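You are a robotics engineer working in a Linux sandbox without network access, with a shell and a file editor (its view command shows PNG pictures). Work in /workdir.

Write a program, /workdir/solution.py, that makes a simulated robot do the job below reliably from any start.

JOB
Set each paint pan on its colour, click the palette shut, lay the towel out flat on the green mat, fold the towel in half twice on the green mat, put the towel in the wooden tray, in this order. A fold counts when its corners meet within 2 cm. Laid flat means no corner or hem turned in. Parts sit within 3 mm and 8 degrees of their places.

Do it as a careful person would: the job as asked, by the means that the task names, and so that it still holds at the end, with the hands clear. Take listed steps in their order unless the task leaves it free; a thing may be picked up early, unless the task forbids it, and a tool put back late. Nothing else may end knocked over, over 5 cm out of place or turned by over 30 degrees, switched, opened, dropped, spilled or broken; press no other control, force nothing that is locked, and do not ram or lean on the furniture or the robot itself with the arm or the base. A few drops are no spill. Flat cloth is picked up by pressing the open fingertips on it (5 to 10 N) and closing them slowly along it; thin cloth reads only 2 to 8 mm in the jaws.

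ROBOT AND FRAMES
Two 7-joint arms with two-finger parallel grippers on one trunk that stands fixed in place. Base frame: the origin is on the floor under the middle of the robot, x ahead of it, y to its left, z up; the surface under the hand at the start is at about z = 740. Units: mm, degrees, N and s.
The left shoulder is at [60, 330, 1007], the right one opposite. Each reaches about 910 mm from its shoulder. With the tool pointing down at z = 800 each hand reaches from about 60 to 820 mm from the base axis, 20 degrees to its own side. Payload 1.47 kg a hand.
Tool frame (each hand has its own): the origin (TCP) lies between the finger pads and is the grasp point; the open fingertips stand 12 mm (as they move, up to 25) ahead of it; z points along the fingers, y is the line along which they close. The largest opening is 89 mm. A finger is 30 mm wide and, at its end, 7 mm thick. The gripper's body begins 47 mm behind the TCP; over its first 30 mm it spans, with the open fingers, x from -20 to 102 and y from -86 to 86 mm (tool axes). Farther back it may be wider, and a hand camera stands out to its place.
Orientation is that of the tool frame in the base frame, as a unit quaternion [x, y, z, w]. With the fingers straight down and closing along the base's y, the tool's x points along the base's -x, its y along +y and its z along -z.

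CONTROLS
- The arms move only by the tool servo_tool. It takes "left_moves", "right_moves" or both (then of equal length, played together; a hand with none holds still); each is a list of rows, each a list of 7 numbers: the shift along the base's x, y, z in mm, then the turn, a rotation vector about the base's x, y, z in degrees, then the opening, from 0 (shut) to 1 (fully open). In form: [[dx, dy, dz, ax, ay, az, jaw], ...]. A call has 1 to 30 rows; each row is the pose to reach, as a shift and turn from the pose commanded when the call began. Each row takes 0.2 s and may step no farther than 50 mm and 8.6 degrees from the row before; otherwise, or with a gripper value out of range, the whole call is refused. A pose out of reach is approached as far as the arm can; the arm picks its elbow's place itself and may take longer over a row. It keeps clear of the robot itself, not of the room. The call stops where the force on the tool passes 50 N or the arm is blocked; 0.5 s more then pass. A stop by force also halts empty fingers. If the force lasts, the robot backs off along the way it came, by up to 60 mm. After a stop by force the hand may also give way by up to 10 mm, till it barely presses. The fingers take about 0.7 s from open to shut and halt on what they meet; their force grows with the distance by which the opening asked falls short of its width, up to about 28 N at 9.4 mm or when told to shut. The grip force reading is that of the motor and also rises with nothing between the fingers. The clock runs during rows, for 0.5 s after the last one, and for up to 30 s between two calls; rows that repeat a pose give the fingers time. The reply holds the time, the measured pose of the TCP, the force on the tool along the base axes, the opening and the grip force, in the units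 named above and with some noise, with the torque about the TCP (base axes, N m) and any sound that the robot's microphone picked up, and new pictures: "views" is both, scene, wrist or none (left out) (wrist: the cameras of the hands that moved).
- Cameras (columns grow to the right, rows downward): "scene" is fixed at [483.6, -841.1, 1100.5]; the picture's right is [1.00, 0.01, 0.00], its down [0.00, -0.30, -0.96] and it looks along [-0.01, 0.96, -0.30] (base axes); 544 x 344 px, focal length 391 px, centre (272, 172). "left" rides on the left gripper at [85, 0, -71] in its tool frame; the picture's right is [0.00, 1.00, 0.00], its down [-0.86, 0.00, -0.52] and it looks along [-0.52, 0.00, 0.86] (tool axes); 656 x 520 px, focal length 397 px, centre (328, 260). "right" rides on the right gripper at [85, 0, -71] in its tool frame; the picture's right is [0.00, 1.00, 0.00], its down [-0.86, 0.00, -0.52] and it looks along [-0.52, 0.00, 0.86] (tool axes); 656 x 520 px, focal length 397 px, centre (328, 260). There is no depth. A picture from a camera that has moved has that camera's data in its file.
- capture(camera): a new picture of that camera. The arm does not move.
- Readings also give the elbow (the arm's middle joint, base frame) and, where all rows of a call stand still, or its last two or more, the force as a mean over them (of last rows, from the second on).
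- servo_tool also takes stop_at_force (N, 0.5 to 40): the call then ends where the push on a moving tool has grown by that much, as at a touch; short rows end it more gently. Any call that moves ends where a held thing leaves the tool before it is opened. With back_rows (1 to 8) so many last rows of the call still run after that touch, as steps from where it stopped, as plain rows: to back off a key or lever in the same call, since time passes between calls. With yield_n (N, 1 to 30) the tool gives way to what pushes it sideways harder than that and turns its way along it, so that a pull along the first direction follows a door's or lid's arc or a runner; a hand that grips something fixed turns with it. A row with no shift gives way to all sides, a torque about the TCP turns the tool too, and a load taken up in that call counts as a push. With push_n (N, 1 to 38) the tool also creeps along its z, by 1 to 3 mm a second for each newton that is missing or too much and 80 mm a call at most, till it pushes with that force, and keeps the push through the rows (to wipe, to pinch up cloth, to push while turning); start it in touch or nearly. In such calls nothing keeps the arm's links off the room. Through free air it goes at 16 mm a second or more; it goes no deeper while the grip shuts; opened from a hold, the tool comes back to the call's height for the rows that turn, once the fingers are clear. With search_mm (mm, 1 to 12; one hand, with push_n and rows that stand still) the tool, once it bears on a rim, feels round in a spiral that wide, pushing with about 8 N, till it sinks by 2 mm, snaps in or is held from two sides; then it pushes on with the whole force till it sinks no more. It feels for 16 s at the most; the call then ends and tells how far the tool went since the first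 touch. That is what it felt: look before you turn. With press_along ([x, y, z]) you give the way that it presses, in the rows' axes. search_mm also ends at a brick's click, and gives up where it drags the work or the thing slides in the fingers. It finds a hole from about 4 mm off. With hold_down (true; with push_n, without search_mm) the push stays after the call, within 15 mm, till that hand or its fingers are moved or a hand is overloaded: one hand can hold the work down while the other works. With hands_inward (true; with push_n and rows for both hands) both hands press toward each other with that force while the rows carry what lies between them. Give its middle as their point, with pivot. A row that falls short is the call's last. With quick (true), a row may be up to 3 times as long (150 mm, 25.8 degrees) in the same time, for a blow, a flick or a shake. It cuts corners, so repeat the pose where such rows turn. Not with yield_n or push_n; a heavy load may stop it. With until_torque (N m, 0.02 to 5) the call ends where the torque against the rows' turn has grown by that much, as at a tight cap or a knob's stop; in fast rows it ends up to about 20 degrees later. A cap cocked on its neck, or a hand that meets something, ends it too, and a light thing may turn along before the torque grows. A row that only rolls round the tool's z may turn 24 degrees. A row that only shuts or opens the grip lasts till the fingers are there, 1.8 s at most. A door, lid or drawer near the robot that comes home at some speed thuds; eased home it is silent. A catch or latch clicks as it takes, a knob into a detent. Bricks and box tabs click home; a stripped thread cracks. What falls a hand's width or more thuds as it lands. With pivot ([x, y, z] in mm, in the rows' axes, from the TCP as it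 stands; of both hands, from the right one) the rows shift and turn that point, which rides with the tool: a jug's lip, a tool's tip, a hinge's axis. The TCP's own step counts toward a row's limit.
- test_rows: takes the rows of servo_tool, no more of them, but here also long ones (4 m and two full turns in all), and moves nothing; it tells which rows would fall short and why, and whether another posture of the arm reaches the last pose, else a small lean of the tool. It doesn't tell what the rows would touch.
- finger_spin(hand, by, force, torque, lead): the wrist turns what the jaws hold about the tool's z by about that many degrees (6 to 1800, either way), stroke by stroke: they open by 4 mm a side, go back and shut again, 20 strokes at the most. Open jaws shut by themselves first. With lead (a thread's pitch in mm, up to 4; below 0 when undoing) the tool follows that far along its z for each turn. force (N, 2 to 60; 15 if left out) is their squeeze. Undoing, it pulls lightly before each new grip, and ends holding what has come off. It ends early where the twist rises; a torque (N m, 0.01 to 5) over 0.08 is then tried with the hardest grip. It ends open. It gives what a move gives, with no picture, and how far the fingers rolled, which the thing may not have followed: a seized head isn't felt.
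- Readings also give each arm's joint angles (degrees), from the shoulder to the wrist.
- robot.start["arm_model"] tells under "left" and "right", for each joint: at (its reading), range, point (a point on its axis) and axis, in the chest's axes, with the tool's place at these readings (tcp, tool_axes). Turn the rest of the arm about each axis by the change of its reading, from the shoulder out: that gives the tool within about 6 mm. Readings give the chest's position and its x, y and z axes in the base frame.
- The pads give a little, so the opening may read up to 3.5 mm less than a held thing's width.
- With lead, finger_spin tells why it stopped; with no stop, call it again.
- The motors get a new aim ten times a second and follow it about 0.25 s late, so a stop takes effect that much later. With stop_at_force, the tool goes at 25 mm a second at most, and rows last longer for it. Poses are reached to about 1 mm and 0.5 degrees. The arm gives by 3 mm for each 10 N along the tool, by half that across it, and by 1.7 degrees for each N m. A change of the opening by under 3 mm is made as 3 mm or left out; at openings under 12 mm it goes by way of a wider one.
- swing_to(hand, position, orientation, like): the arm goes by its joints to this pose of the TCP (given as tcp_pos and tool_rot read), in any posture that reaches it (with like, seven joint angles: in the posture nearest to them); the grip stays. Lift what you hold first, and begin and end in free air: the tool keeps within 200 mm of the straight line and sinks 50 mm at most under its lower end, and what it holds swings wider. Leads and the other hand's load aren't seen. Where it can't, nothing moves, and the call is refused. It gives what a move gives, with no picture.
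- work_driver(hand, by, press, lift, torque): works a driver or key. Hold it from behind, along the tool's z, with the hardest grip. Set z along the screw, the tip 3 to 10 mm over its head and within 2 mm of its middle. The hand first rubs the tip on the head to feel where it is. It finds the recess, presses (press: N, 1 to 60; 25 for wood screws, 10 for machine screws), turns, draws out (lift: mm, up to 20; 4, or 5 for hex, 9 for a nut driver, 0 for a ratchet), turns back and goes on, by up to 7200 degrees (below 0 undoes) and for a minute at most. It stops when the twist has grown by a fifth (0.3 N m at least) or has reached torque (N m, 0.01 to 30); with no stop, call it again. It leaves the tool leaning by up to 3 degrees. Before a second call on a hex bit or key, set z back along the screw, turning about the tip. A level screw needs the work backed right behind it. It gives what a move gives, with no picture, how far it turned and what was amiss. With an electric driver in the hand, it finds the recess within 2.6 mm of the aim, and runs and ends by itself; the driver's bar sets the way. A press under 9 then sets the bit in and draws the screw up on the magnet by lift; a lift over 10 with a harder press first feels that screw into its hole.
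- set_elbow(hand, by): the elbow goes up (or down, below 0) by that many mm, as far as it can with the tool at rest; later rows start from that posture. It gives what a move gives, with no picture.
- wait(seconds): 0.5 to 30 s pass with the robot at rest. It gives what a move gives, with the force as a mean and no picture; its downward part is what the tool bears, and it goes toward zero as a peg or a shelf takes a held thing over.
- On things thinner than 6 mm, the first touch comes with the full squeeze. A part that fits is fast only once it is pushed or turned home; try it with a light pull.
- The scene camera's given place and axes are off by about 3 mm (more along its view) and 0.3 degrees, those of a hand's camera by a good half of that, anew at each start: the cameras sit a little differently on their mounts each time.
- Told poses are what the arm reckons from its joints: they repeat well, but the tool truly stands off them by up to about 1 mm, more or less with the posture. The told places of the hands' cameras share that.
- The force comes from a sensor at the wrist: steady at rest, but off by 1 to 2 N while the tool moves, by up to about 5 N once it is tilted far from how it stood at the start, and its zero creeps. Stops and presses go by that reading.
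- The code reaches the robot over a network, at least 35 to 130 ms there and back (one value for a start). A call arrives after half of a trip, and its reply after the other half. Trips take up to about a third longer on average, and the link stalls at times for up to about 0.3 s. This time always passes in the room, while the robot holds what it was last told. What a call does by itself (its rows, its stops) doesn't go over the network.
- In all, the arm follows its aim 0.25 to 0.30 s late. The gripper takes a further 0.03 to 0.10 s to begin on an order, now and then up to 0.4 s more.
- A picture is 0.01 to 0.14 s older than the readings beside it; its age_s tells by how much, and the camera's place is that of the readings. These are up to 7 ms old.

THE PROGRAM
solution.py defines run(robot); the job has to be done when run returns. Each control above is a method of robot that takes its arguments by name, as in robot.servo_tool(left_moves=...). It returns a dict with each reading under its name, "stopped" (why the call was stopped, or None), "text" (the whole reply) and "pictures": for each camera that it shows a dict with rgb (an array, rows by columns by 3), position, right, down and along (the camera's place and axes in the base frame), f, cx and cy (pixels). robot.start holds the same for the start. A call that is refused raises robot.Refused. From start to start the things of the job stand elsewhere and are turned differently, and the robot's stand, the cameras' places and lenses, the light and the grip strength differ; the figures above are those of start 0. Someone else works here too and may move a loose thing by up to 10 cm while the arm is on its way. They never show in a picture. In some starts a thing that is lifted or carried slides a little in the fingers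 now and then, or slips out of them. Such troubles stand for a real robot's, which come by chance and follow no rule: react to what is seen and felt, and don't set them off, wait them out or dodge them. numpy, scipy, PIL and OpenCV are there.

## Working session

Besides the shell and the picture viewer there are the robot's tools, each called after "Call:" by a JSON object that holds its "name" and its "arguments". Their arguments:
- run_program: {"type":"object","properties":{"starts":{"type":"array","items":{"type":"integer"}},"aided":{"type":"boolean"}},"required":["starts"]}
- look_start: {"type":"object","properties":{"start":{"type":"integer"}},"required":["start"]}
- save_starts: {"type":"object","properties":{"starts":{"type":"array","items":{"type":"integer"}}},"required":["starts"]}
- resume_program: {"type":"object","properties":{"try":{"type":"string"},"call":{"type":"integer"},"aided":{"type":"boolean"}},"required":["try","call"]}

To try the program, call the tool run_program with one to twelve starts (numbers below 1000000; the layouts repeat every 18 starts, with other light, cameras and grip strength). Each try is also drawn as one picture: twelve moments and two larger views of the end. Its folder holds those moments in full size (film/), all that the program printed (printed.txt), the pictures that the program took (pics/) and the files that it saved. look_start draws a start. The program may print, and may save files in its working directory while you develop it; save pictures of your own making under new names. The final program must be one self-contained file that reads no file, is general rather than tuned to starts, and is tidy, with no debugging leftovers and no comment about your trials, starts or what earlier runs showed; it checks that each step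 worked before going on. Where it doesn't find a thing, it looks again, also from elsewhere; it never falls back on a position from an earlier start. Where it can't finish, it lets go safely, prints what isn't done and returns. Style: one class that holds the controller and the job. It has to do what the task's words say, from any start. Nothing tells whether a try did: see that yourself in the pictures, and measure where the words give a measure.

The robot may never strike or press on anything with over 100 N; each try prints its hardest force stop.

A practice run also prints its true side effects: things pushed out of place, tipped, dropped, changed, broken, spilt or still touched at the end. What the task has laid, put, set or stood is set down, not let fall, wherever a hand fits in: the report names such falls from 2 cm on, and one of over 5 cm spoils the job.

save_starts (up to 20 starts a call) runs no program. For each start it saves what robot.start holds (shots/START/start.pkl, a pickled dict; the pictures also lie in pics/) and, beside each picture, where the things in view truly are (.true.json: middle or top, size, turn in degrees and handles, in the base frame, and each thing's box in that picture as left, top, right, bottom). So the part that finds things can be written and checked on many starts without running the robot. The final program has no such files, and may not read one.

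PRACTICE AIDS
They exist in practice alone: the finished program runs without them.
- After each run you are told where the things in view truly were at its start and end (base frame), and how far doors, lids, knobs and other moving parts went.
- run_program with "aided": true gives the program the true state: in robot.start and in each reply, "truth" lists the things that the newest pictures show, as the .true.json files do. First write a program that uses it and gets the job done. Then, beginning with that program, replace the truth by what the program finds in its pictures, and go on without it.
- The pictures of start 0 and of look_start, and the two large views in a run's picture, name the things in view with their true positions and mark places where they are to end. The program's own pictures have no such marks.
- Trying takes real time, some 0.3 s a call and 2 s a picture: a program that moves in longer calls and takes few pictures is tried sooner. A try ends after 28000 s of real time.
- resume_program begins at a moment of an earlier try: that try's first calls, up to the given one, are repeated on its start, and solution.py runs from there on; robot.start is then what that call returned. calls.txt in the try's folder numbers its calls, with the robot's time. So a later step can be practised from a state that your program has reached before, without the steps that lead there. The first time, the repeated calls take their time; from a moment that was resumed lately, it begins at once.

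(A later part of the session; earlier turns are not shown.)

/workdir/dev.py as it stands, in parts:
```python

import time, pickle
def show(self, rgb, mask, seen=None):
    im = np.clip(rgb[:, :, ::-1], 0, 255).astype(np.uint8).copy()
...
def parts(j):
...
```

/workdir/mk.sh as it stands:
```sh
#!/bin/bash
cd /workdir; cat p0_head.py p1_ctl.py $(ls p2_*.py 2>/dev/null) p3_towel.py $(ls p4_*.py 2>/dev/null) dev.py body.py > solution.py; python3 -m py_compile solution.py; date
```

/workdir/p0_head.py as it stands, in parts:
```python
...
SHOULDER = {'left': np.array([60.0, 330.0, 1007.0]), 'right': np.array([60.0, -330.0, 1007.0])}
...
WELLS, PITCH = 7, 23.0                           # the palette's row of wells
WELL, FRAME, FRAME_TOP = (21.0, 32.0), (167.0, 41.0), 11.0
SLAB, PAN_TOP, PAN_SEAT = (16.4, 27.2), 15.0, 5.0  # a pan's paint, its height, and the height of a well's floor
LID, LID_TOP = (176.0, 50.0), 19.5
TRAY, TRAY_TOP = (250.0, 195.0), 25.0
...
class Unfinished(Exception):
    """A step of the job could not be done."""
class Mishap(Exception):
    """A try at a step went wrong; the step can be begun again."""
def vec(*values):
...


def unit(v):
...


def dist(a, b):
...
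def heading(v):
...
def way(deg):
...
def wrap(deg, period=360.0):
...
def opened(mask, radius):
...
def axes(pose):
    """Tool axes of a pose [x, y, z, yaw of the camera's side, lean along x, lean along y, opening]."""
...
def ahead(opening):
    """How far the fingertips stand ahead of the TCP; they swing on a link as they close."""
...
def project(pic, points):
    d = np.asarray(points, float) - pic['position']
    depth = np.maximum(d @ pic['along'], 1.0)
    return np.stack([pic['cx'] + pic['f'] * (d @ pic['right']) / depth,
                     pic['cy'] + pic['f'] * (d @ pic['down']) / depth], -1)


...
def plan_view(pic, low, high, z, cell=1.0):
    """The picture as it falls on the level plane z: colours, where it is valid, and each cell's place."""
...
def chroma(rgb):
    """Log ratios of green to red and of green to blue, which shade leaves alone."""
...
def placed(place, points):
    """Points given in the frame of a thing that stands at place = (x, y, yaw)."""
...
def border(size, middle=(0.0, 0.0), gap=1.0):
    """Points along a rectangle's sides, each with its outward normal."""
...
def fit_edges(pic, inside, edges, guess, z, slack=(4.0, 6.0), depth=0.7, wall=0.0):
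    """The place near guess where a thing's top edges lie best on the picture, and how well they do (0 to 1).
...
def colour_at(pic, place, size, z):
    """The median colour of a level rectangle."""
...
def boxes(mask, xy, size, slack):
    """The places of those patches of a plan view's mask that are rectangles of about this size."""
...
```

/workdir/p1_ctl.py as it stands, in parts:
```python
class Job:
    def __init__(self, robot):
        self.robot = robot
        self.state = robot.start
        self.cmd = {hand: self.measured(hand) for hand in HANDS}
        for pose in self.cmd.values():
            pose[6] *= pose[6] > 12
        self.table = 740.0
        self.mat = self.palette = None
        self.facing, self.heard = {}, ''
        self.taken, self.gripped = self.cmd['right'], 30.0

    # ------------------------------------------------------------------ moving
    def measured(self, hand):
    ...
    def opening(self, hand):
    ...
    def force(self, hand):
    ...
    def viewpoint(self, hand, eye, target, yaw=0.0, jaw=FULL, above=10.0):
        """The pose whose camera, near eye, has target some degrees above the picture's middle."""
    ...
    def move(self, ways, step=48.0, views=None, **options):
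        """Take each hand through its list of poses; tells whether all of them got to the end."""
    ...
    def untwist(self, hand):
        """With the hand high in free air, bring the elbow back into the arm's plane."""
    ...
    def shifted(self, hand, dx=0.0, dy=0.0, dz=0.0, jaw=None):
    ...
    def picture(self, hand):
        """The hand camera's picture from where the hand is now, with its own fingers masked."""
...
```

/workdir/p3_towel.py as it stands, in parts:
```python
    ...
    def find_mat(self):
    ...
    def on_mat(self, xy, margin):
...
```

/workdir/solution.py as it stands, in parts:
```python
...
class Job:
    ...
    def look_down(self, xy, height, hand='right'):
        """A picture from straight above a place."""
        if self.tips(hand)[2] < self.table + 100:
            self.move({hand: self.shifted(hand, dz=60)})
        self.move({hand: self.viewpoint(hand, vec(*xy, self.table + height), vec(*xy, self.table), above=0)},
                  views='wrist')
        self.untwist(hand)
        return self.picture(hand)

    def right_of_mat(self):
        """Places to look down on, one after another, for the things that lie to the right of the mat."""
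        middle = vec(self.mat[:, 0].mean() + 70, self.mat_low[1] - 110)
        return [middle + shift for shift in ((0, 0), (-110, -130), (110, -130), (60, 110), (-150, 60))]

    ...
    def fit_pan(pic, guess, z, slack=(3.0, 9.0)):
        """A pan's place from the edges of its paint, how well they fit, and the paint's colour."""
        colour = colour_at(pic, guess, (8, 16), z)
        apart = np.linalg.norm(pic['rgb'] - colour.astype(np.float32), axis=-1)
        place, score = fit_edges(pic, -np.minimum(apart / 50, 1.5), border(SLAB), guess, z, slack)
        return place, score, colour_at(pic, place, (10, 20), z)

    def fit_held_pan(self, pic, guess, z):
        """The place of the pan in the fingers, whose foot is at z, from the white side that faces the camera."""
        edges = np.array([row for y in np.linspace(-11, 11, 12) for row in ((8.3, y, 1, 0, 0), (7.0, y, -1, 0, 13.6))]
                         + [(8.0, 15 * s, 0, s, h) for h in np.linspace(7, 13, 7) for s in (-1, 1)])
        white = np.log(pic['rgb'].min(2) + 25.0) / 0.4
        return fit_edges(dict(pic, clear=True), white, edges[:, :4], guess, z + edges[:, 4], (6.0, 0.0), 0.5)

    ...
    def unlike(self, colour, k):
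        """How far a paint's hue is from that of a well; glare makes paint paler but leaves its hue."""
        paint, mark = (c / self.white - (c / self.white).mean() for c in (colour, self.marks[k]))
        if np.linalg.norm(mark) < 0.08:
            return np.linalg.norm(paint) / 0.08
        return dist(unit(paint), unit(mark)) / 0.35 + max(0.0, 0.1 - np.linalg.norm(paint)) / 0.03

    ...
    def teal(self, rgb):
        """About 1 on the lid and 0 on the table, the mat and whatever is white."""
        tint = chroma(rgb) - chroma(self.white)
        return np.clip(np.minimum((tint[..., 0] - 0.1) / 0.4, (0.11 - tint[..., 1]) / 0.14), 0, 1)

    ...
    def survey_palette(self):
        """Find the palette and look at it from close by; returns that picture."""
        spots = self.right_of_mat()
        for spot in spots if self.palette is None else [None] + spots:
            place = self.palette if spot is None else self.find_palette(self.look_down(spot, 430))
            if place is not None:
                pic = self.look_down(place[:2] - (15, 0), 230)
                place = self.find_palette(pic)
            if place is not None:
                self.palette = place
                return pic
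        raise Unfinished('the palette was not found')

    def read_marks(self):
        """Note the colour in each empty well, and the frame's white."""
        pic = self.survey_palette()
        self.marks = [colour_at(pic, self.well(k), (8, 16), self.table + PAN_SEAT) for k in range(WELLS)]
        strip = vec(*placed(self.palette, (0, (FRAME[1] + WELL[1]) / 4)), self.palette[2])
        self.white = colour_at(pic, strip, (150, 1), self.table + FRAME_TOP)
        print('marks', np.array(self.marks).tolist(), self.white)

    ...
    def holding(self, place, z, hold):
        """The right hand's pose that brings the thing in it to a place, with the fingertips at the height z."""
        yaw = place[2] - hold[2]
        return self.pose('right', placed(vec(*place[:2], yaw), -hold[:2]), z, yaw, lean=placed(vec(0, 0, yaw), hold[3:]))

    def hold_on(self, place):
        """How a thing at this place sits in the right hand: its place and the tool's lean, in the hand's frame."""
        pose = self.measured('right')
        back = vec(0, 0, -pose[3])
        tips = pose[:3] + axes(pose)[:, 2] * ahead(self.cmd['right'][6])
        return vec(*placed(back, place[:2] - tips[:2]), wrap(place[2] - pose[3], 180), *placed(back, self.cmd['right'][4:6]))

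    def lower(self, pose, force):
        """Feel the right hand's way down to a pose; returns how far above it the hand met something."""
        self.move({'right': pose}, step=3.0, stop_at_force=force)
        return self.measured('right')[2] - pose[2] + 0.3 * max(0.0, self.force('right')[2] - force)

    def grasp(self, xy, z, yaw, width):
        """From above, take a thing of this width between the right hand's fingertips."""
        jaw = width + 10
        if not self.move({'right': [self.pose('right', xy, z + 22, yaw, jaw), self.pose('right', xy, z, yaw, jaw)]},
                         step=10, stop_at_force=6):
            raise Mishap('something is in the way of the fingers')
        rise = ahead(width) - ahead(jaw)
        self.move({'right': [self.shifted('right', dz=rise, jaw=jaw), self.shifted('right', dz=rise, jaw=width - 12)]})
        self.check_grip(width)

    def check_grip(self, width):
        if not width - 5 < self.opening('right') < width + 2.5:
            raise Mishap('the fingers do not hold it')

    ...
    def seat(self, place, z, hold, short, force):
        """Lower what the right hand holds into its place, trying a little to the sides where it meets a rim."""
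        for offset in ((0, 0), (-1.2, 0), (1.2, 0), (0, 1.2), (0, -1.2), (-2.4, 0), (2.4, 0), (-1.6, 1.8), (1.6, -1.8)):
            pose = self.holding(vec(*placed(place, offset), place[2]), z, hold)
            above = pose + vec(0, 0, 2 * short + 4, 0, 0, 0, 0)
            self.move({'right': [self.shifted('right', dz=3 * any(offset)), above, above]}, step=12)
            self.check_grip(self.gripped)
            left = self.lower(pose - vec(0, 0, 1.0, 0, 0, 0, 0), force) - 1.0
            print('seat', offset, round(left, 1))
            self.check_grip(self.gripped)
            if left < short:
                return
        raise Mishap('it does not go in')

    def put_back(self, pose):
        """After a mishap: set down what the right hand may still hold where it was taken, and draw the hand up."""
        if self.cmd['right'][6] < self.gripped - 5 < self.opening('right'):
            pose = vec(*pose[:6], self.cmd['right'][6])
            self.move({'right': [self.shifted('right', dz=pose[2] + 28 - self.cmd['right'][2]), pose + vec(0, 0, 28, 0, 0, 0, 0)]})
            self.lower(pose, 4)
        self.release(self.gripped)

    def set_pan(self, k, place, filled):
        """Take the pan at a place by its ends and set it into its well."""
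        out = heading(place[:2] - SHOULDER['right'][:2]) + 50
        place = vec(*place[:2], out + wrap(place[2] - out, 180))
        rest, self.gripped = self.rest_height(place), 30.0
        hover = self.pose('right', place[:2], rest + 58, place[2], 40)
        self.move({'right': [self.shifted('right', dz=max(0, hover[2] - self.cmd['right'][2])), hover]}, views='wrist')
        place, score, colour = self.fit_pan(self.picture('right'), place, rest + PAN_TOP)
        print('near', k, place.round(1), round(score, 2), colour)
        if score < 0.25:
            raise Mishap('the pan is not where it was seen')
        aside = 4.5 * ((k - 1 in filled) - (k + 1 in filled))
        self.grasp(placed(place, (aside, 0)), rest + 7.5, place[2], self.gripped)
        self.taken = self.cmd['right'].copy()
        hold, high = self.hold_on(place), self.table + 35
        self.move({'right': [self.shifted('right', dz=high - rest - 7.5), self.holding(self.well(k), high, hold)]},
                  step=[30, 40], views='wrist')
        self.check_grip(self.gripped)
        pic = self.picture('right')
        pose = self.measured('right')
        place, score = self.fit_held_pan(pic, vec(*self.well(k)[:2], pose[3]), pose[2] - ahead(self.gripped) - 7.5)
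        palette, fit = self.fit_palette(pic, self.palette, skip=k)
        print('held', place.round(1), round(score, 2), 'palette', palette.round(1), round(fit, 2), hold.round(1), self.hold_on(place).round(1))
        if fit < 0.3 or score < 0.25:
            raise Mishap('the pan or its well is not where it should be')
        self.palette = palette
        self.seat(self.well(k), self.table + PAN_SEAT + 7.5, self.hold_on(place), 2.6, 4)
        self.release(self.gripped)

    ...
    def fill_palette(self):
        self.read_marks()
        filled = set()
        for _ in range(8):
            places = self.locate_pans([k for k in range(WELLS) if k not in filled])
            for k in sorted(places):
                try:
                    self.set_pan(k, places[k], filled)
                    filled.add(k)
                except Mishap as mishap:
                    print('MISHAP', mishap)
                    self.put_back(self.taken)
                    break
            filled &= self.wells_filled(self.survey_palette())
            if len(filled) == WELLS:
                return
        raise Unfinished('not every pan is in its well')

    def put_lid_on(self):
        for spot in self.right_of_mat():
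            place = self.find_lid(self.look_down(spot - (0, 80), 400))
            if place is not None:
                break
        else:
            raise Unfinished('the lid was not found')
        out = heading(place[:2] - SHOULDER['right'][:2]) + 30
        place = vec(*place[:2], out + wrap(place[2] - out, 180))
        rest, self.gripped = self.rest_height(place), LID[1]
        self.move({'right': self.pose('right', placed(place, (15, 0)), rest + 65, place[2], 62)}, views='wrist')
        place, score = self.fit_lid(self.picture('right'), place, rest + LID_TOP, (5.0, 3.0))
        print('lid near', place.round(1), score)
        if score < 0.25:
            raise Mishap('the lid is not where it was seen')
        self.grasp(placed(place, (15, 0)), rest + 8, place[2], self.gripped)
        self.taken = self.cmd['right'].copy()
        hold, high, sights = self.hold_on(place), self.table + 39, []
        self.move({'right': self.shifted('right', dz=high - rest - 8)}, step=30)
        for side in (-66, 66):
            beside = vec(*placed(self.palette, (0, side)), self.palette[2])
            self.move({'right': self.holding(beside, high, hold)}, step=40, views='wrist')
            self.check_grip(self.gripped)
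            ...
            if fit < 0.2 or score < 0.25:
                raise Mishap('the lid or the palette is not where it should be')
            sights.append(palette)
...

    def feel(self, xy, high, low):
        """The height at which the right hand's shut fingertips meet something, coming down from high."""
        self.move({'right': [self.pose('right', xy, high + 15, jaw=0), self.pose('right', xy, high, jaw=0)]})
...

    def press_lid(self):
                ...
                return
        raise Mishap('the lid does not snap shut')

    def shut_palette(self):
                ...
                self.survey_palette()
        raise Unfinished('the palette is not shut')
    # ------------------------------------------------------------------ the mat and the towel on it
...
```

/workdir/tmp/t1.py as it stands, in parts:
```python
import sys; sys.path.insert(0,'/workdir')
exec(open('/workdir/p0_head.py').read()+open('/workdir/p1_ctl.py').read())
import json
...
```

```bash
cd /workdir; cat > p2_paints.py <<'E'

    # ------------------------------------------------------------------ seeing the paints

    def look_down(self, xy, height, hand='right'):
        """A picture from straight above a place."""
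        if self.tips(hand)[2] < self.table + 100:
            self.move({hand: self.shifted(hand, dz=60)})
        self.move({hand: self.viewpoint(hand, vec(*xy, self.table + height), vec(*xy, self.table), above=0)},
                  views='wrist')
        pic = self.picture(hand)
        self.untwist(hand)
        return pic

    def right_of_mat(self):
        """Places to look down on, one after another, for the things that lie to the right of the mat."""
        middle = vec(self.mat[:, 0].mean() + 70, self.mat_low[1] - 110)
        return [middle + shift for shift in ((0, 0), (-110, -130), (110, -130), (60, 110), (-150, 60))]

    @staticmethod
    def whole_view(pic, z, cell=1.0):
        reach = 0.8 * (pic['position'][2] - z)
        return plan_view(pic, pic['position'][:2] - reach, pic['position'][:2] + reach, z, cell)

    def ground(self, place, along):
        """The height of what the palette or its lid lies on, at points along it; an end may be on the mat."""
        ends = [2.0 * self.on_mat(placed(place, (end, 0)), 2) for end in (-LID[0] / 2, LID[0] / 2)]
        return self.table + np.interp(along, (-LID[0] / 2, LID[0] / 2), ends)

    def fit_palette(self, pic, guess):
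        """The palette's place, from the edges of its white frame and of its empty wells."""
        edges = np.concatenate([border(FRAME, gap=2.0)] + [
            border(WELL, (PITCH * (k - WELLS // 2), 0), 2.0) * (1, 1, -1, -1) for k in range(self.filled, WELLS)])
        white = np.log(pic['rgb'].min(2) + 25.0) / 0.6
        return fit_edges(pic, white, edges, guess, self.ground(guess, edges[:, 0]) + FRAME_TOP, (4.0, 2.0),
                         wall=FRAME_TOP - PAN_SEAT)

    def find_palette(self, pic):
        rgb, seen, xy = self.whole_view(pic, self.table + FRAME_TOP, 1.5)
        white = np.where(seen, rgb.min(2), np.median(rgb.min(2)[seen]))
        grid = np.stack(np.meshgrid(*[np.arange(-92, 93, 1.5)] * 2, indexing='ij'), -1)
        found = []
        for yaw in np.arange(0, 180, 3):
            along, across = abs(grid @ way(yaw)), abs(grid @ way(yaw + 90))
            frame = (along < FRAME[0] / 2) & (across < FRAME[1] / 2)
            frame &= ~((across < WELL[1] / 2) & (abs(wrap(along, PITCH)) < WELL[0] / 2) & (along < WELLS * PITCH / 2))
            rest = (along < FRAME[0] / 2 + 4) & (across < FRAME[1] / 2 + 5) & ~frame
            match = cv2.filter2D(white, -1, (frame / frame.sum() - rest / rest.sum()).astype(np.float32))
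            found.append((match.max(), *xy.reshape(-1, 2)[match.argmax()], yaw))
        _, x, y, yaw = max(found)
        near = 90.0 if self.palette is None else self.palette[2]
        place, score = self.fit_palette(pic, vec(x, y, near + wrap(yaw - near, 180)))
        print('palette', place.round(1), round(score, 2))
        return place if score > 0.35 else None

    def survey_palette(self):
        """Find the palette and look at it from close by; returns that picture."""
        spots = self.right_of_mat()
        for spot in spots if self.palette is None else [None] + spots:
            place = self.palette if spot is None else self.find_palette(self.look_down(spot, 430))
            if place is not None:
                pic = self.look_down(place[:2] - (15, 0), 230)
                place = self.find_palette(pic)
            if place is not None:
                self.palette = place
                return pic
        raise Unfinished('the palette was not found')

    def well(self, k):
        return vec(*placed(self.palette, (PITCH * (k - WELLS // 2), 0)), self.palette[2])

    def well_floor(self, k):
        return self.ground(self.palette, PITCH * (k - WELLS // 2)) + PAN_SEAT

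    def over_palette(self, xy, margin):
        local = placed(vec(0, 0, -self.palette[2]), xy[:2] - self.palette[:2])
        return (abs(local) < np.divide(LID, 2) + margin).all()

    def read_marks(self):
        """Note the colour in each empty well, and the frame's white."""
        pic = self.survey_palette()
        self.marks = [colour_at(pic, self.well(k), (8, 16), self.well_floor(k)) for k in range(WELLS)]
        strip = vec(*placed(self.palette, (0, (FRAME[1] + WELL[1]) / 4)), self.palette[2])
        self.white = colour_at(pic, strip, (150, 1), self.table + FRAME_TOP)
        print('marks', np.array(self.marks).tolist(), self.white)

    def unlike(self, colour, k):
        """How far a paint's hue is from that of a well; glare makes paint paler but leaves its hue."""
        paint, mark = (c / self.white - (c / self.white).mean() for c in (colour, self.marks[k]))
        if np.linalg.norm(mark) < 0.08:
            return np.linalg.norm(paint) / 0.08
        return dist(unit(paint), unit(mark)) / 0.35 + max(0.0, 0.1 - np.linalg.norm(paint)) / 0.03

    @staticmethod
    def fit_pan(pic, guess, z, slack=(3.0, 9.0)):
        """A pan's place from the edges of its paint, how well they fit, and the paint's colour."""
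        colour = colour_at(pic, guess, (8, 16), z)
        apart = np.linalg.norm(pic['rgb'] - colour.astype(np.float32), axis=-1)
        place, score = fit_edges(pic, -np.minimum(apart / 50, 1.5), border(SLAB), guess, z, slack)
        return place, score, colour_at(pic, place, (10, 20), z)

    @staticmethod
    def fit_held_pan(pic, guess, z):
        """The place of the pan in the fingers, whose foot is at z, from the white side that faces the camera."""
        edges = np.array([row for y in np.linspace(-11, 11, 12) for row in ((8.3, y, 1, 0, 0), (7.0, y, -1, 0, 13.6))]
                         + [(8.0, 15 * s, 0, s, h) for h in np.linspace(7, 13, 7) for s in (-1, 1)])
        white = np.log(pic['rgb'].min(2) + 25.0) / 0.4
        return fit_edges(dict(pic, clear=True), white, edges[:, :4], guess, z + edges[:, 4], (7.0, 5.0), 0.5)

    def has_rim(self, pic, place, z, colour):
        """Whether a patch of colour has a pan's white rim round it."""
        ring = placed(place, border(np.add(SLAB, 1.6))[:, :2])
        px = project(pic, np.column_stack([ring, np.full(len(ring), z - 0.7)])).astype(np.float32) - 0.5
        rim = np.median(cv2.remap(pic['rgb'], px[None], None, cv2.INTER_LINEAR).min(2))
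        grey = np.ptp(colour) < 0.2 * colour.max()
        return rim > max((1.5 if grey else 0.85) * colour.min(), 0.5 * self.white.min())

    def find_pans(self, pic):
        """Even patches of a pan's size with a white rim: their places, colours and how well their edges fit."""
        z = self.table + PAN_TOP
        rgb, seen, xy = self.whole_view(pic, z, 0.7)
        smooth = cv2.GaussianBlur(rgb, (0, 0), 1.0)
        steep = np.sqrt(sum(cv2.Sobel(smooth, -1, *d) ** 2 for d in ((0, 1), (1, 0))).sum(2)) / 8
        pans = []
        for level in (14, 9, 6, 4):
            for guess in boxes(opened(seen & (steep < level), 2), xy, np.subtract(SLAB, 3), 4.5):
                if all(dist(guess[:2], pan[0][:2]) > 10 for pan in pans):
                    place, score, colour = self.fit_pan(pic, guess, z)
                    if score > 0.28 and self.has_rim(pic, place, z, colour):
                        pans.append((place, colour, score))
        return pans

    def locate_pans(self):
        """Where the pans for the empty wells are; they are sought on the palette itself last of all."""
        wells, pans = range(self.filled, WELLS), []

        def match(pans):
            cost = np.array([[min(self.unlike(colour, k) - score, 3.0) for _, colour, score in pans] for k in wells])
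            print(cost.round(1).min(1) if pans else None, len(pans))
            return {wells[a]: pans[b][0] for a, b in zip(*optimize.linear_sum_assignment(cost)) if cost[a, b] < 1.0}

        for spot in self.right_of_mat():
            pans += [pan for pan in self.find_pans(self.look_down(spot, 400))
                     if not self.over_palette(pan[0], 0) and all(dist(pan[0][:2], other[0][:2]) > 12 for other in pans)]
            if len(match(pans)) == len(wells):
                return match(pans)
        return {**match(self.find_pans(self.look_down(self.palette[:2], 260))), **match(pans)}

    def is_seated(self, pic, k):
        z = self.well_floor(k) + PAN_TOP
        place, score, colour = self.fit_pan(pic, self.well(k), z, (3.0, 6.0))
        print('well', k, (place - self.well(k)).round(1), round(score, 2), colour, round(self.unlike(colour, k), 1))
        return (score > 0.35 and self.has_rim(pic, place, z, colour) and self.unlike(colour, k) < 1.0
                and dist(place[:2], self.well(k)[:2]) < 3.5 and abs(place[2] - self.palette[2]) < 6)

    def teal(self, rgb):
        """About 1 on the lid and 0 on the table, the mat and whatever is white."""
        tint = chroma(rgb) - chroma(self.white)
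        return np.clip(np.minimum((tint[..., 0] - 0.1) / 0.4, (0.11 - tint[..., 1]) / 0.14), 0, 1)

    def fit_lid(self, pic, guess, z, slack):
        return fit_edges(pic, 1.5 * self.teal(pic['rgb']), border(LID, gap=2.0), guess, z - 1, slack, 1.0, LID_TOP - 2)

    def locate_lid(self):
        z = self.table + LID_TOP
        for spot in self.right_of_mat():
            pic = self.look_down(spot - (0, 80), 400)
            rgb, seen, xy = self.whole_view(pic, z)
            teal = opened(seen & (self.teal(cv2.blur(rgb, (3, 3))) > 0.5), 6)
            for guess in boxes(teal, xy, np.add(LID, 4), 18):
                place, score = self.fit_lid(pic, guess, z, (9.0, 3.0))
                print('lid', guess.round(1), place.round(1), round(score, 2))
                if score > 0.2:
                    return place
        raise Unfinished('the lid was not found')

    # ------------------------------------------------------------------ handling the pans and the lid

    def holding(self, place, z, hold):
        """The right hand's pose that brings the thing in it to a place, with the fingertips at the height z."""
        yaw = place[2] - hold[2]
        return self.pose('right', placed(vec(*place[:2], yaw), -hold[:2]), z, yaw,
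                         lean=placed(vec(0, 0, yaw), hold[3:]))

    def hold_on(self, place):
        """How a thing at this place sits in the right hand: its place and the tool's lean, in the hand's frame."""
        pose = self.measured('right')
        back = vec(0, 0, -pose[3])
        tips = pose[:3] + axes(pose)[:, 2] * ahead(self.cmd['right'][6])
        return vec(*placed(back, place[:2] - tips[:2]), wrap(place[2] - pose[3], 180),
                   *placed(back, self.cmd['right'][4:6]))

    def lower(self, pose, force):
        """Feel the right hand's way down to a pose; returns how far above it the hand met something."""
        self.move({'right': pose}, step=3.0, stop_at_force=force)
        return self.measured('right')[2] - pose[2] + 0.3 * max(0.0, self.force('right')[2] - force)

    def feel(self, xy, yaw, high, low):
        """The height at which the right hand's shut fingertips meet something, coming down from high."""
        self.move({'right': [self.pose('right', xy, high + 20, yaw, 0), self.pose('right', xy, high, yaw, 0)]})
        return low + self.lower(self.pose('right', xy, low), 3)

    def hover(self, place, height, jaw, unsure):
        """Look at a thing from close by; returns the height of its foot, which is felt where it is unsure."""
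        foot = self.table + sum(self.on_mat(place[:2], margin) for margin in (-8, 8))
        self.move({'right': self.shifted('right', dz=max(0.0, self.table + 58 - self.tips('right')[2]))})
        if unsure:
            top = self.feel(place[:2], place[2], self.table + height + 30, self.table + height - 3)
            foot = top - height - 1 if top > foot + height + 3.5 else foot
        self.move({'right': self.pose('right', place[:2], foot + height + 44, place[2], jaw)}, views='wrist')
        return foot

    def grasp(self, xy, z, yaw, width):
        """From above, take a thing of this width between the right hand's fingertips."""
        jaw, self.gripped = width + 10, width
        self.move({'right': [self.pose('right', xy, z + 22, yaw, jaw)]})
        if not self.move({'right': self.pose('right', xy, z, yaw, jaw)}, step=6, stop_at_force=6):
            raise Mishap('something is in the way of the fingers')
        rise = ahead(width) - ahead(jaw)
        self.move({'right': [self.shifted('right', dz=rise, jaw=jaw), self.shifted('right', dz=rise, jaw=width - 12)]})
        self.check_grip()
        if z < self.table + 11:
            self.taken = self.cmd['right'].copy()

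    def check_grip(self):
        if not -5 < self.opening('right') - self.gripped < 2.5:
            raise Mishap('the fingers do not hold it')

    def release(self):
        jaw = max(self.gripped, self.opening('right')) + 9 if self.cmd['right'][6] < self.gripped else None
        self.move({'right': [self.shifted('right', dz=0.5, jaw=jaw), self.shifted('right', dz=45, jaw=jaw)]}, step=25)

    def seat(self, place, z, hold, short, force):
        """Lower what the right hand holds into its place, trying a little to the sides where it meets a rim."""
        rim = 0.0
        for offset in ((0, 0), (1.3, 0), (-1.3, 0), (0, 1.4), (0, -1.4), (2.6, 0), (-2.6, 0),
                       (2, 1.8), (2, -1.8), (-2, 1.8), (-2, -1.8)):
            pose = self.holding(vec(*placed(place, offset), place[2]), z, hold)
            above = pose + vec(0, 0, max(2 * short + 5, rim + 3), 0, 0, 0, 0)
            self.move({'right': [self.shifted('right', dz=3 * any(offset)), above, above]}, step=12)
            self.check_grip()
            left = self.lower(pose - vec(0, 0, 1, 0, 0, 0, 0), force) - 1
            print('seat', offset, round(left, 1))
            self.check_grip()
            if left < max(short, rim - 2 * short):
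                return
            rim = max(rim, left)
        raise Mishap('it does not go in')

    def put_back(self):
        """After a mishap: set down what the right hand may still hold where it was taken, and draw the hand up."""
        if 0 < self.cmd['right'][6] < self.opening('right') - 5 and self.taken is not None:
            pose = vec(*self.taken[:6], self.cmd['right'][6])
            above = pose + vec(0, 0, 28, 0, 0, 0, 0)
            self.move({'right': [self.shifted('right', dz=max(0.0, above[2] - self.cmd['right'][2])), above]})
            self.lower(pose, 4)
        self.release()

    def set_pan(self, k, place, unsure):
        """Take the pan at a place by its ends and set it into its well, with the fingers clear of the pan before."""
        out = heading(place[:2] - SHOULDER['right'][:2]) + 50
        place = vec(*place[:2], out + wrap(place[2] - out, 180))
        foot = self.hover(place, PAN_TOP, 40, unsure)
        place, score, colour = self.fit_pan(self.picture('right'), place, foot + PAN_TOP, (5.0, 9.0))
        print('near', k, place.round(1), round(score, 2), colour)
        if score < 0.25 or self.unlike(colour, k) > 1.5:
            raise Mishap('the pan is not where it was seen')
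        self.grasp(placed(place, (6.0 * (k > 0), 0)), foot + 7.5, place[2], PAN_LENGTH)
        hold, high = self.hold_on(place), max(self.table + 35, foot + 18)
        self.move({'right': [self.shifted('right', dz=high - foot - 7.5), self.holding(self.well(k), high, hold)]},
                  step=[30, 40], views='wrist')
        self.check_grip()
        pic, pose = self.picture('right'), self.measured('right')
        place, score = self.fit_held_pan(pic, vec(*self.well(k)[:2], pose[3]), pose[2] - ahead(PAN_LENGTH) - 7.5)
        palette, fit = self.fit_palette(pic, self.palette)
        print('held', place.round(1), round(score, 2), 'palette', palette.round(1), round(fit, 2), hold.round(1), self.hold_on(place).round(1))
        if min(fit, score) < 0.35:
            raise Mishap('the pan or its well is not where it should be')
        self.palette = palette
        self.seat(self.well(k), self.well_floor(k) + 7.5, self.hold_on(place), 2.4, 4)
        self.release()

    def fill_palette(self):
        """Set the pans into their wells, from one end of the palette to the other."""
        self.read_marks()
        doubtful = None
        for _ in range(10):
            places = self.locate_pans()
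            try:
                while self.filled in places:
                    self.set_pan(self.filled, places[self.filled], self.filled == doubtful)
                    self.filled += 1
            except Mishap as mishap:
                print('MISHAP', mishap)
                self.put_back()
            pic = self.survey_palette()
            self.filled = doubtful = next((k for k in range(WELLS) if not self.is_seated(pic, k)), WELLS)
            if self.filled == WELLS:
                return
        raise Unfinished('not every pan is in its well')

    def put_lid_on(self, place, unsure):
        """Take the lid, look at the palette from both sides with the lid in the hand, and lower it on."""
        out = heading(place[:2] - SHOULDER['right'][:2]) + 30
        place = vec(*place[:2], out + wrap(place[2] - out, 180))
        foot = self.hover(vec(*placed(place, (15, 0)), place[2]), LID_TOP, 62, unsure)
        place, score = self.fit_lid(self.picture('right'), place, foot + LID_TOP, (7.0, 3.0))
        print('lid near', place.round(1), score)
        if score < 0.25:
            raise Mishap('the lid is not where it was seen')
        self.grasp(placed(place, (15, 0)), foot + 8, place[2], LID[1])
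        hold, high, sights = self.hold_on(place), max(self.table + 39, foot + 20), []
        self.move({'right': self.shifted('right', dz=high - foot - 8)}, step=30)
        for side in (-66, 66):
            beside = vec(*placed(self.palette, (0, side)), self.palette[2])
            self.move({'right': self.holding(beside, high, hold)}, step=40, views='wrist')
            self.check_grip()
            pic = self.picture('right')
            palette, fit = self.fit_palette(pic, self.palette)
            place, score = self.fit_lid(pic, beside, self.measured('right')[2] - ahead(LID[1]) + LID_TOP - 8, (7.0, 4.0))
            print('held', place.round(1), round(score, 2), 'palette', palette.round(1), round(fit, 2), hold.round(1), self.hold_on(place).round(1))
            if min(fit, score) < 0.25:
                raise Mishap('the lid or the palette is not where it should be')
            sights.append(palette)
        self.palette = np.mean(sights, axis=0)
        self.seat(self.palette, self.well_floor(WELLS // 2) + 8, self.hold_on(place), 5.0, 8)
        self.release()

    def press_lid(self):
        """Press the lid that lies on the palette until it has snapped home."""
        for along, push in ((0, 26), (-45, 26), (45, 26), (0, 38)):
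            top = self.ground(self.palette, along) + PAN_SEAT + LID_TOP
            proud = self.feel(placed(self.palette, (along, 0)), self.palette[2], top + 13, top - 4) - top
            print('lid top', proud)
            if -3 < proud < 9:
                self.move({'right': [self.cmd['right']] * 7}, push_n=push)
            self.move({'right': self.shifted('right', dz=30)})
            if not -3 < proud < 9:
                break
            if proud < 3 and ('snap' in self.heard or 'click' in self.heard or push > 30):
                return
        raise Mishap('the lid does not snap shut')

    def shut_palette(self):
        self.taken = None
        for turn in range(6):
            place, self.heard = self.locate_lid(), ''
            try:
                if turn and not self.over_palette(place, 25):
                    self.survey_palette()
                self.put_lid_on(place, turn > 0)
                return self.press_lid()
            except Mishap as mishap:
                print('MISHAP', mishap)
                self.put_back()
        raise Unfinished('the palette is not shut')
E
python3 - <<'E'
s=open('/workdir/p0_head.py').read()
s=s.replace("SLAB, PAN_TOP, PAN_SEAT = (16.4, 27.2), 15.0, 5.0  # a pan's paint, its height, and the height of a well's floor\n","PAN_LENGTH, PAN_TOP, PAN_SEAT = 30.0, 15.0, 5.0   # a pan, and the height of a well's floor\nSLAB = (16.4, 27.2)                              # the paint in it\n")
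open('/workdir/p0_head.py','w').write(s)
s=open('/workdir/p1_ctl.py').read()
s=s.replace("        self.taken, self.gripped = self.cmd['right'], 30.0\n","        self.filled, self.taken, self.gripped = 0, None, PAN_LENGTH\n")
open('/workdir/p1_ctl.py','w').write(s)
s=open('/workdir/dev.py').read()
s=s.replace("import time, pickle\n","import time, pickle, builtins\nLOG = open('log.txt', 'w') if __import__('os').getcwd().count('runs') else None\ndef print(*a, **k): builtins.print(*a, **k, file=LOG, flush=True)\n")
open('/workdir/dev.py','w').write(s)
E
cat > body.py <<'E'

def run(robot):
    j = Job(robot); j.quiet = 1
    j.find_mat()
    try:
        j.fill_palette(); parts(j)
        j.shut_palette()
        builtins.print('DONE')
    except Unfinished as e:
        builtins.print('UNFINISHED', e)
    j.look_down(j.palette[:2] + (60, -60), 400); parts(j)
E
./mk.sh
```

```text
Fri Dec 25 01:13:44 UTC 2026
```

Call:
{"name": "run_program", "arguments": {"starts": [1,2,7,8,9,10], "aided": true}}

```text
start 1: the program ran to its end; ended at 164 s after 102 calls; force stops 0; side effects: none; picture: runs/050_start1/film.png
truly, at the start (base frame, mm): pocket palette middle [517.0, -116.0, 747.0], turned -96.0 degrees; paint pan middle [602.0, -154.0, 747.0], turned -149.0 degrees; paint pan middle [668.0, -65.0, 747.0], turned -131.0 degrees; paint pan middle [720.0, -211.0, 747.0], turned -93.0 degrees; paint pan middle [567.0, -265.0, 747.0], turned -78.0 degrees; paint pan middle [587.0, -88.0, 747.0], turned -101.0 degrees; paint pan middle [641.0, -228.0, 747.0], turned -9.0 degrees; paint pan middle [656.0, -133.0, 747.0], turned -54.0 degrees; palette lid middle [591.0, -335.0, 750.0], turned 2.0 degrees; towel middle [826.0, -130.0, 758.0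], its own corners [[838.0, -93.0, 751.0], [905.0, -207.0, 741.0], [840.0, -149.0, 783.0], [743.0, -10.0, 743.0]], 27% lying open; green mat top [540.0, 255.0, 742.0], turned 90.0 degrees; cloth tray top [368.0, -200.0, 745.0], turned -90.0 degrees; wooden tray middle [368.0, -200.0, 752.0], turned -90.0 degrees
truly, at the end (base frame, mm): pocket palette middle [518.0, -115.0, 747.0], turned -95.0 degrees; paint pan middle [516.0, -138.0, 753.0], turned -95.0 degrees; paint pan middle [524.0, -47.0, 754.0], turned -96.0 degrees; paint pan middle [520.0, -92.0, 754.0], turned -96.0 degrees; paint pan middle [518.0, -115.0, 754.0], turned -95.0 degrees; palette lid middle [518.0, -115.0, 756.0], turned 84.0 degrees; towel middle [826.0, -130.0, 758.0], its own corners [[838.0, -93.0, 751.0], [905.0, -207.0, 741.0], [840.0, -149.0, 783.0], [743.0, -10.0, 743.0]], 27% lying open; green mat top [540.0, 255.0, 742.0], turned 90.0 degrees; cloth tray top [368.0, -200.0, 745.0], turned -90.0 degrees; wooden tray middle [368.0, -200.0, 752.0], turned -90.0 degrees
DONE

start 2: the program ran to its end; ended at 154 s after 100 calls; force stops 0; side effects: none; picture: runs/050_start2/film.png
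truly, at the start (base frame, mm): pocket palette middle [465.0, -110.0, 745.0], turned -90.0 degrees; paint pan middle [548.0, -9.0, 749.0], turned 131.0 degrees; paint pan middle [558.0, -68.0, 747.0], turned -116.0 degrees; paint pan middle [569.0, -197.0, 747.0], turned -134.0 degrees; paint pan middle [393.0, -322.0, 747.0], turned -129.0 degrees; paint pan middle [621.0, -6.0, 749.0], turned 137.0 degrees; paint pan middle [557.0, -113.0, 747.0], turned -86.0 degrees; paint pan middle [465.0, -228.0, 747.0], turned 90.0 degrees; palette lid middle [653.0, -283.0, 750.0], turned 6.0 degrees; towel middle [775.0, -122.0, 758.0], its own corners [[772.0, -89.0, 741.0], [834.0, -217.0, 742.0], [784.0, -135.0, 779.0], [722.0, 4.0, 742.0]], 25% lying open; green mat top [490.0, 305.0, 742.0], turned 90.0 degrees; cloth tray top [318.0, -150.0, 745.0], turned -90.0 degrees; wooden tray middle [318.0, -150.0, 752.0], turned -90.0 degrees
truly, at the end (base frame, mm): pocket palette middle [468.0, -107.0, 745.0], turned -89.0 degrees; paint pan middle [469.0, -130.0, 752.0], turned 93.0 degrees; paint pan middle [468.0, -38.0, 752.0], turned -90.0 degrees; paint pan middle [468.0, -84.0, 752.0], turned 90.0 degrees; paint pan middle [467.0, -62.0, 752.0], turned -89.0 degrees; palette lid middle [469.0, -107.0, 756.0], turned 91.0 degrees; towel middle [775.0, -122.0, 758.0], its own corners [[772.0, -89.0, 741.0], [834.0, -217.0, 742.0], [784.0, -135.0, 779.0], [722.0, 4.0, 742.0]], 25% lying open; green mat top [490.0, 305.0, 742.0], turned 90.0 degrees; cloth tray top [318.0, -150.0, 745.0], turned -90.0 degrees; wooden tray middle [318.0, -150.0, 752.0], turned -90.0 degrees
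DONE

start 7: the program ran to its end; ended at 227 s after 143 calls; force stops 0; side effects: none; picture: runs/050_start7/film.png
truly, at the start (base frame, mm): pocket palette middle [460.0, -229.0, 745.0], turned -88.0 degrees; paint pan middle [498.0, -109.0, 747.0], turned -110.0 degrees; paint pan middle [523.0, -165.0, 747.0], turned -88.0 degrees; paint pan middle [550.0, -116.0, 747.0], turned 168.0 degrees; paint pan middle [532.0, -241.0, 747.0], turned -63.0 degrees; paint pan middle [619.0, -303.0, 747.0], turned 134.0 degrees; paint pan middle [601.0, -145.0, 747.0], turned -78.0 degrees; paint pan middle [611.0, -204.0, 747.0], turned -68.0 degrees; palette lid middle [587.0, -386.0, 750.0], turned -174.0 degrees; towel middle [759.0, -215.0, 757.0], its own corners [[764.0, -185.0, 747.0], [835.0, -317.0, 744.0], [749.0, -195.0, 770.0], [674.0, -125.0, 741.0]], 28% lying open; green mat top [490.0, 205.0, 742.0], turned 90.0 degrees; cloth tray top [318.0, -250.0, 745.0], turned -90.0 degrees; wooden tray middle [318.0, -250.0, 752.0], turned -90.0 degrees
truly, at the end (base frame, mm): pocket palette middle [465.0, -230.0, 745.0], turned -88.0 degrees; paint pan middle [465.0, -253.0, 752.0], turned -90.0 degrees; paint pan middle [462.0, -161.0, 752.0], turned -89.0 degrees; paint pan middle [466.0, -299.0, 752.0], turned -89.0 degrees; paint pan middle [464.0, -184.0, 752.0], turned -89.0 degrees; palette lid middle [465.0, -230.0, 756.0], turned -89.0 degrees; towel middle [759.0, -215.0, 757.0], its own corners [[764.0, -185.0, 747.0], [835.0, -317.0, 744.0], [749.0, -195.0, 770.0], [674.0, -125.0, 741.0]], 28% lying open; green mat top [490.0, 205.0, 742.0], turned 90.0 degrees; cloth tray top [318.0, -250.0, 745.0], turned -90.0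 degrees; wooden tray middle [318.0, -250.0, 752.0], turned -90.0 degrees
DONE

start 8: the program ran to its end; ended at 187 s after 87 calls; force stops 0; side effects: none; picture: runs/050_start8/film.png
truly, at the start (base frame, mm): pocket palette middle [465.0, -260.0, 745.0], turned -90.0 degrees; paint pan middle [522.0, -208.0, 747.0], turned -89.0 degrees; paint pan middle [529.0, -255.0, 747.0], turned 24.0 degrees; paint pan middle [636.0, -307.0, 747.0], turned -73.0 degrees; paint pan middle [706.0, -352.0, 747.0], turned 116.0 degrees; paint pan middle [577.0, -216.0, 747.0], turned 101.0 degrees; paint pan middle [600.0, -167.0, 747.0], turned -162.0 degrees; paint pan middle [585.0, -324.0, 747.0], turned -102.0 degrees; palette lid middle [568.0, -400.0, 750.0], turned 0.0 degrees; towel middle [759.0, -222.0, 757.0], its own corners [[765.0, -195.0, 741.0], [840.0, -308.0, 742.0], [755.0, -219.0, 781.0], [662.0, -131.0, 743.0]], 26% lying open; green mat top [490.0, 155.0, 742.0], turned 90.0 degrees; cloth tray top [318.0, -300.0, 745.0], turned -90.0 degrees; wooden tray middle [318.0, -300.0, 752.0], turned -90.0 degrees
truly, at the end (base frame, mm): pocket palette middle [465.0, -260.0, 745.0], turned -90.0 degrees; paint pan middle [522.0, -208.0, 747.0], turned -89.0 degrees; paint pan middle [529.0, -255.0, 747.0], turned 24.0 degrees; paint pan middle [461.0, -329.0, 760.0], turned -85.0 degrees; paint pan middle [706.0, -352.0, 747.0], turned 116.0 degrees; paint pan middle [577.0, -216.0, 747.0], turned 101.0 degrees; paint pan middle [600.0, -167.0, 747.0], turned -162.0 degrees; paint pan middle [585.0, -324.0, 747.0], turned -102.0 degrees; palette lid middle [568.0, -400.0, 750.0], turned 0.0 degrees; towel middle [759.0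, -222.0, 757.0], its own corners [[766.0, -195.0, 741.0], [840.0, -308.0, 742.0], [755.0, -219.0, 781.0], [662.0, -131.0, 743.0]], 26% lying open; green mat top [490.0, 155.0, 742.0], turned 90.0 degrees; cloth tray top [318.0, -300.0, 745.0], turned -90.0 degrees; wooden tray middle [318.0, -300.0, 752.0], turned -90.0 degrees
UNFINISHED not every pan is in its well

start 9: the program ran to its end; ended at 259 s after 171 calls; force stops 0; side effects: none; picture: runs/050_start9/film.png
truly, at the start (base frame, mm): pocket palette middle [465.0, -210.0, 745.0], turned -90.0 degrees; paint pan middle [532.0, -112.0, 747.0], turned -57.0 degrees; paint pan middle [636.0, -241.0, 747.0], turned -93.0 degrees; paint pan middle [441.0, -409.0, 747.0], turned 95.0 degrees; paint pan middle [546.0, -268.0, 747.0], turned 108.0 degrees; paint pan middle [701.0, -304.0, 747.0], turned 119.0 degrees; paint pan middle [537.0, -197.0, 747.0], turned 89.0 degrees; paint pan middle [612.0, -152.0, 747.0], turned -102.0 degrees; palette lid middle [535.0, -360.0, 750.0], turned 0.0 degrees; towel middle [780.0, -256.0, 757.0], its own corners [[777.0, -229.0, 743.0], [839.0, -365.0, 746.0], [762.0, -291.0, 763.0], [701.0, -154.0, 742.0]], 26% lying open; green mat top [490.0, 205.0, 742.0], turned 90.0 degrees; cloth tray top [318.0, -250.0, 745.0], turned -90.0 degrees; wooden tray middle [318.0, -250.0, 752.0], turned -90.0 degrees
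truly, at the end (base frame, mm): pocket palette middle [468.0, -210.0, 745.0], turned -90.0 degrees; paint pan middle [468.0, -232.0, 752.0], turned -90.0 degrees; paint pan middle [468.0, -209.0, 752.0], turned -90.0 degrees; palette lid middle [468.0, -210.0, 756.0], turned 89.0 degrees; towel middle [779.0, -256.0, 757.0], its own corners [[777.0, -230.0, 743.0], [838.0, -365.0, 746.0], [761.0, -289.0, 761.0], [701.0, -154.0, 742.0]], 27% lying open; green mat top [490.0, 205.0, 742.0], turned 90.0 degrees; cloth tray top [318.0, -250.0, 745.0], turned -90.0 degrees; wooden tray middle [318.0, -250.0, 752.0], turned -90.0 degrees
DONE

start 10: the program ran to its end; ended at 251 s after 155 calls; force stops 0; side effects: none; picture: runs/050_start10/film.png
truly, at the start (base frame, mm): pocket palette middle [465.0, -210.0, 745.0], turned -90.0 degrees; paint pan middle [563.0, -108.0, 749.0], turned 154.0 degrees; paint pan middle [625.0, -112.0, 747.0], turned 13.0 degrees; paint pan middle [493.0, -413.0, 747.0], turned -92.0 degrees; paint pan middle [555.0, -191.0, 747.0], turned 72.0 degrees; paint pan middle [614.0, -197.0, 747.0], turned 82.0 degrees; paint pan middle [585.0, -272.0, 747.0], turned -108.0 degrees; paint pan middle [529.0, -259.0, 747.0], turned 124.0 degrees; palette lid middle [537.0, -348.0, 750.0], turned -1.0 degrees; towel middle [777.0, -199.0, 759.0], its own corners [[773.0, -164.0, 749.0], [836.0, -301.0, 741.0], [783.0, -225.0, 776.0], [680.0, -96.0, 741.0]], 25% lying open; green mat top [490.0, 205.0, 742.0], turned 90.0 degrees; cloth tray top [318.0, -250.0, 745.0], turned -90.0 degrees; wooden tray middle [318.0, -250.0, 752.0], turned -90.0 degrees
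truly, at the end (base frame, mm): pocket palette middle [469.0, -211.0, 745.0], turned -91.0 degrees; paint pan middle [468.0, -234.0, 752.0], turned 89.0 degrees; paint pan middle [469.0, -142.0, 752.0], turned 90.0 degrees; palette lid middle [469.0, -211.0, 755.0], turned 90.0 degrees; towel middle [777.0, -199.0, 759.0], its own corners [[773.0, -164.0, 749.0], [836.0, -301.0, 741.0], [783.0, -225.0, 776.0], [680.0, -96.0, 741.0]], 25% lying open; green mat top [490.0, 205.0, 742.0], turned 90.0 degrees; cloth tray top [318.0, -250.0, 745.0], turned -90.0 degrees; wooden tray middle [318.0, -250.0, 752.0], turned -90.0 degrees
DONE
```

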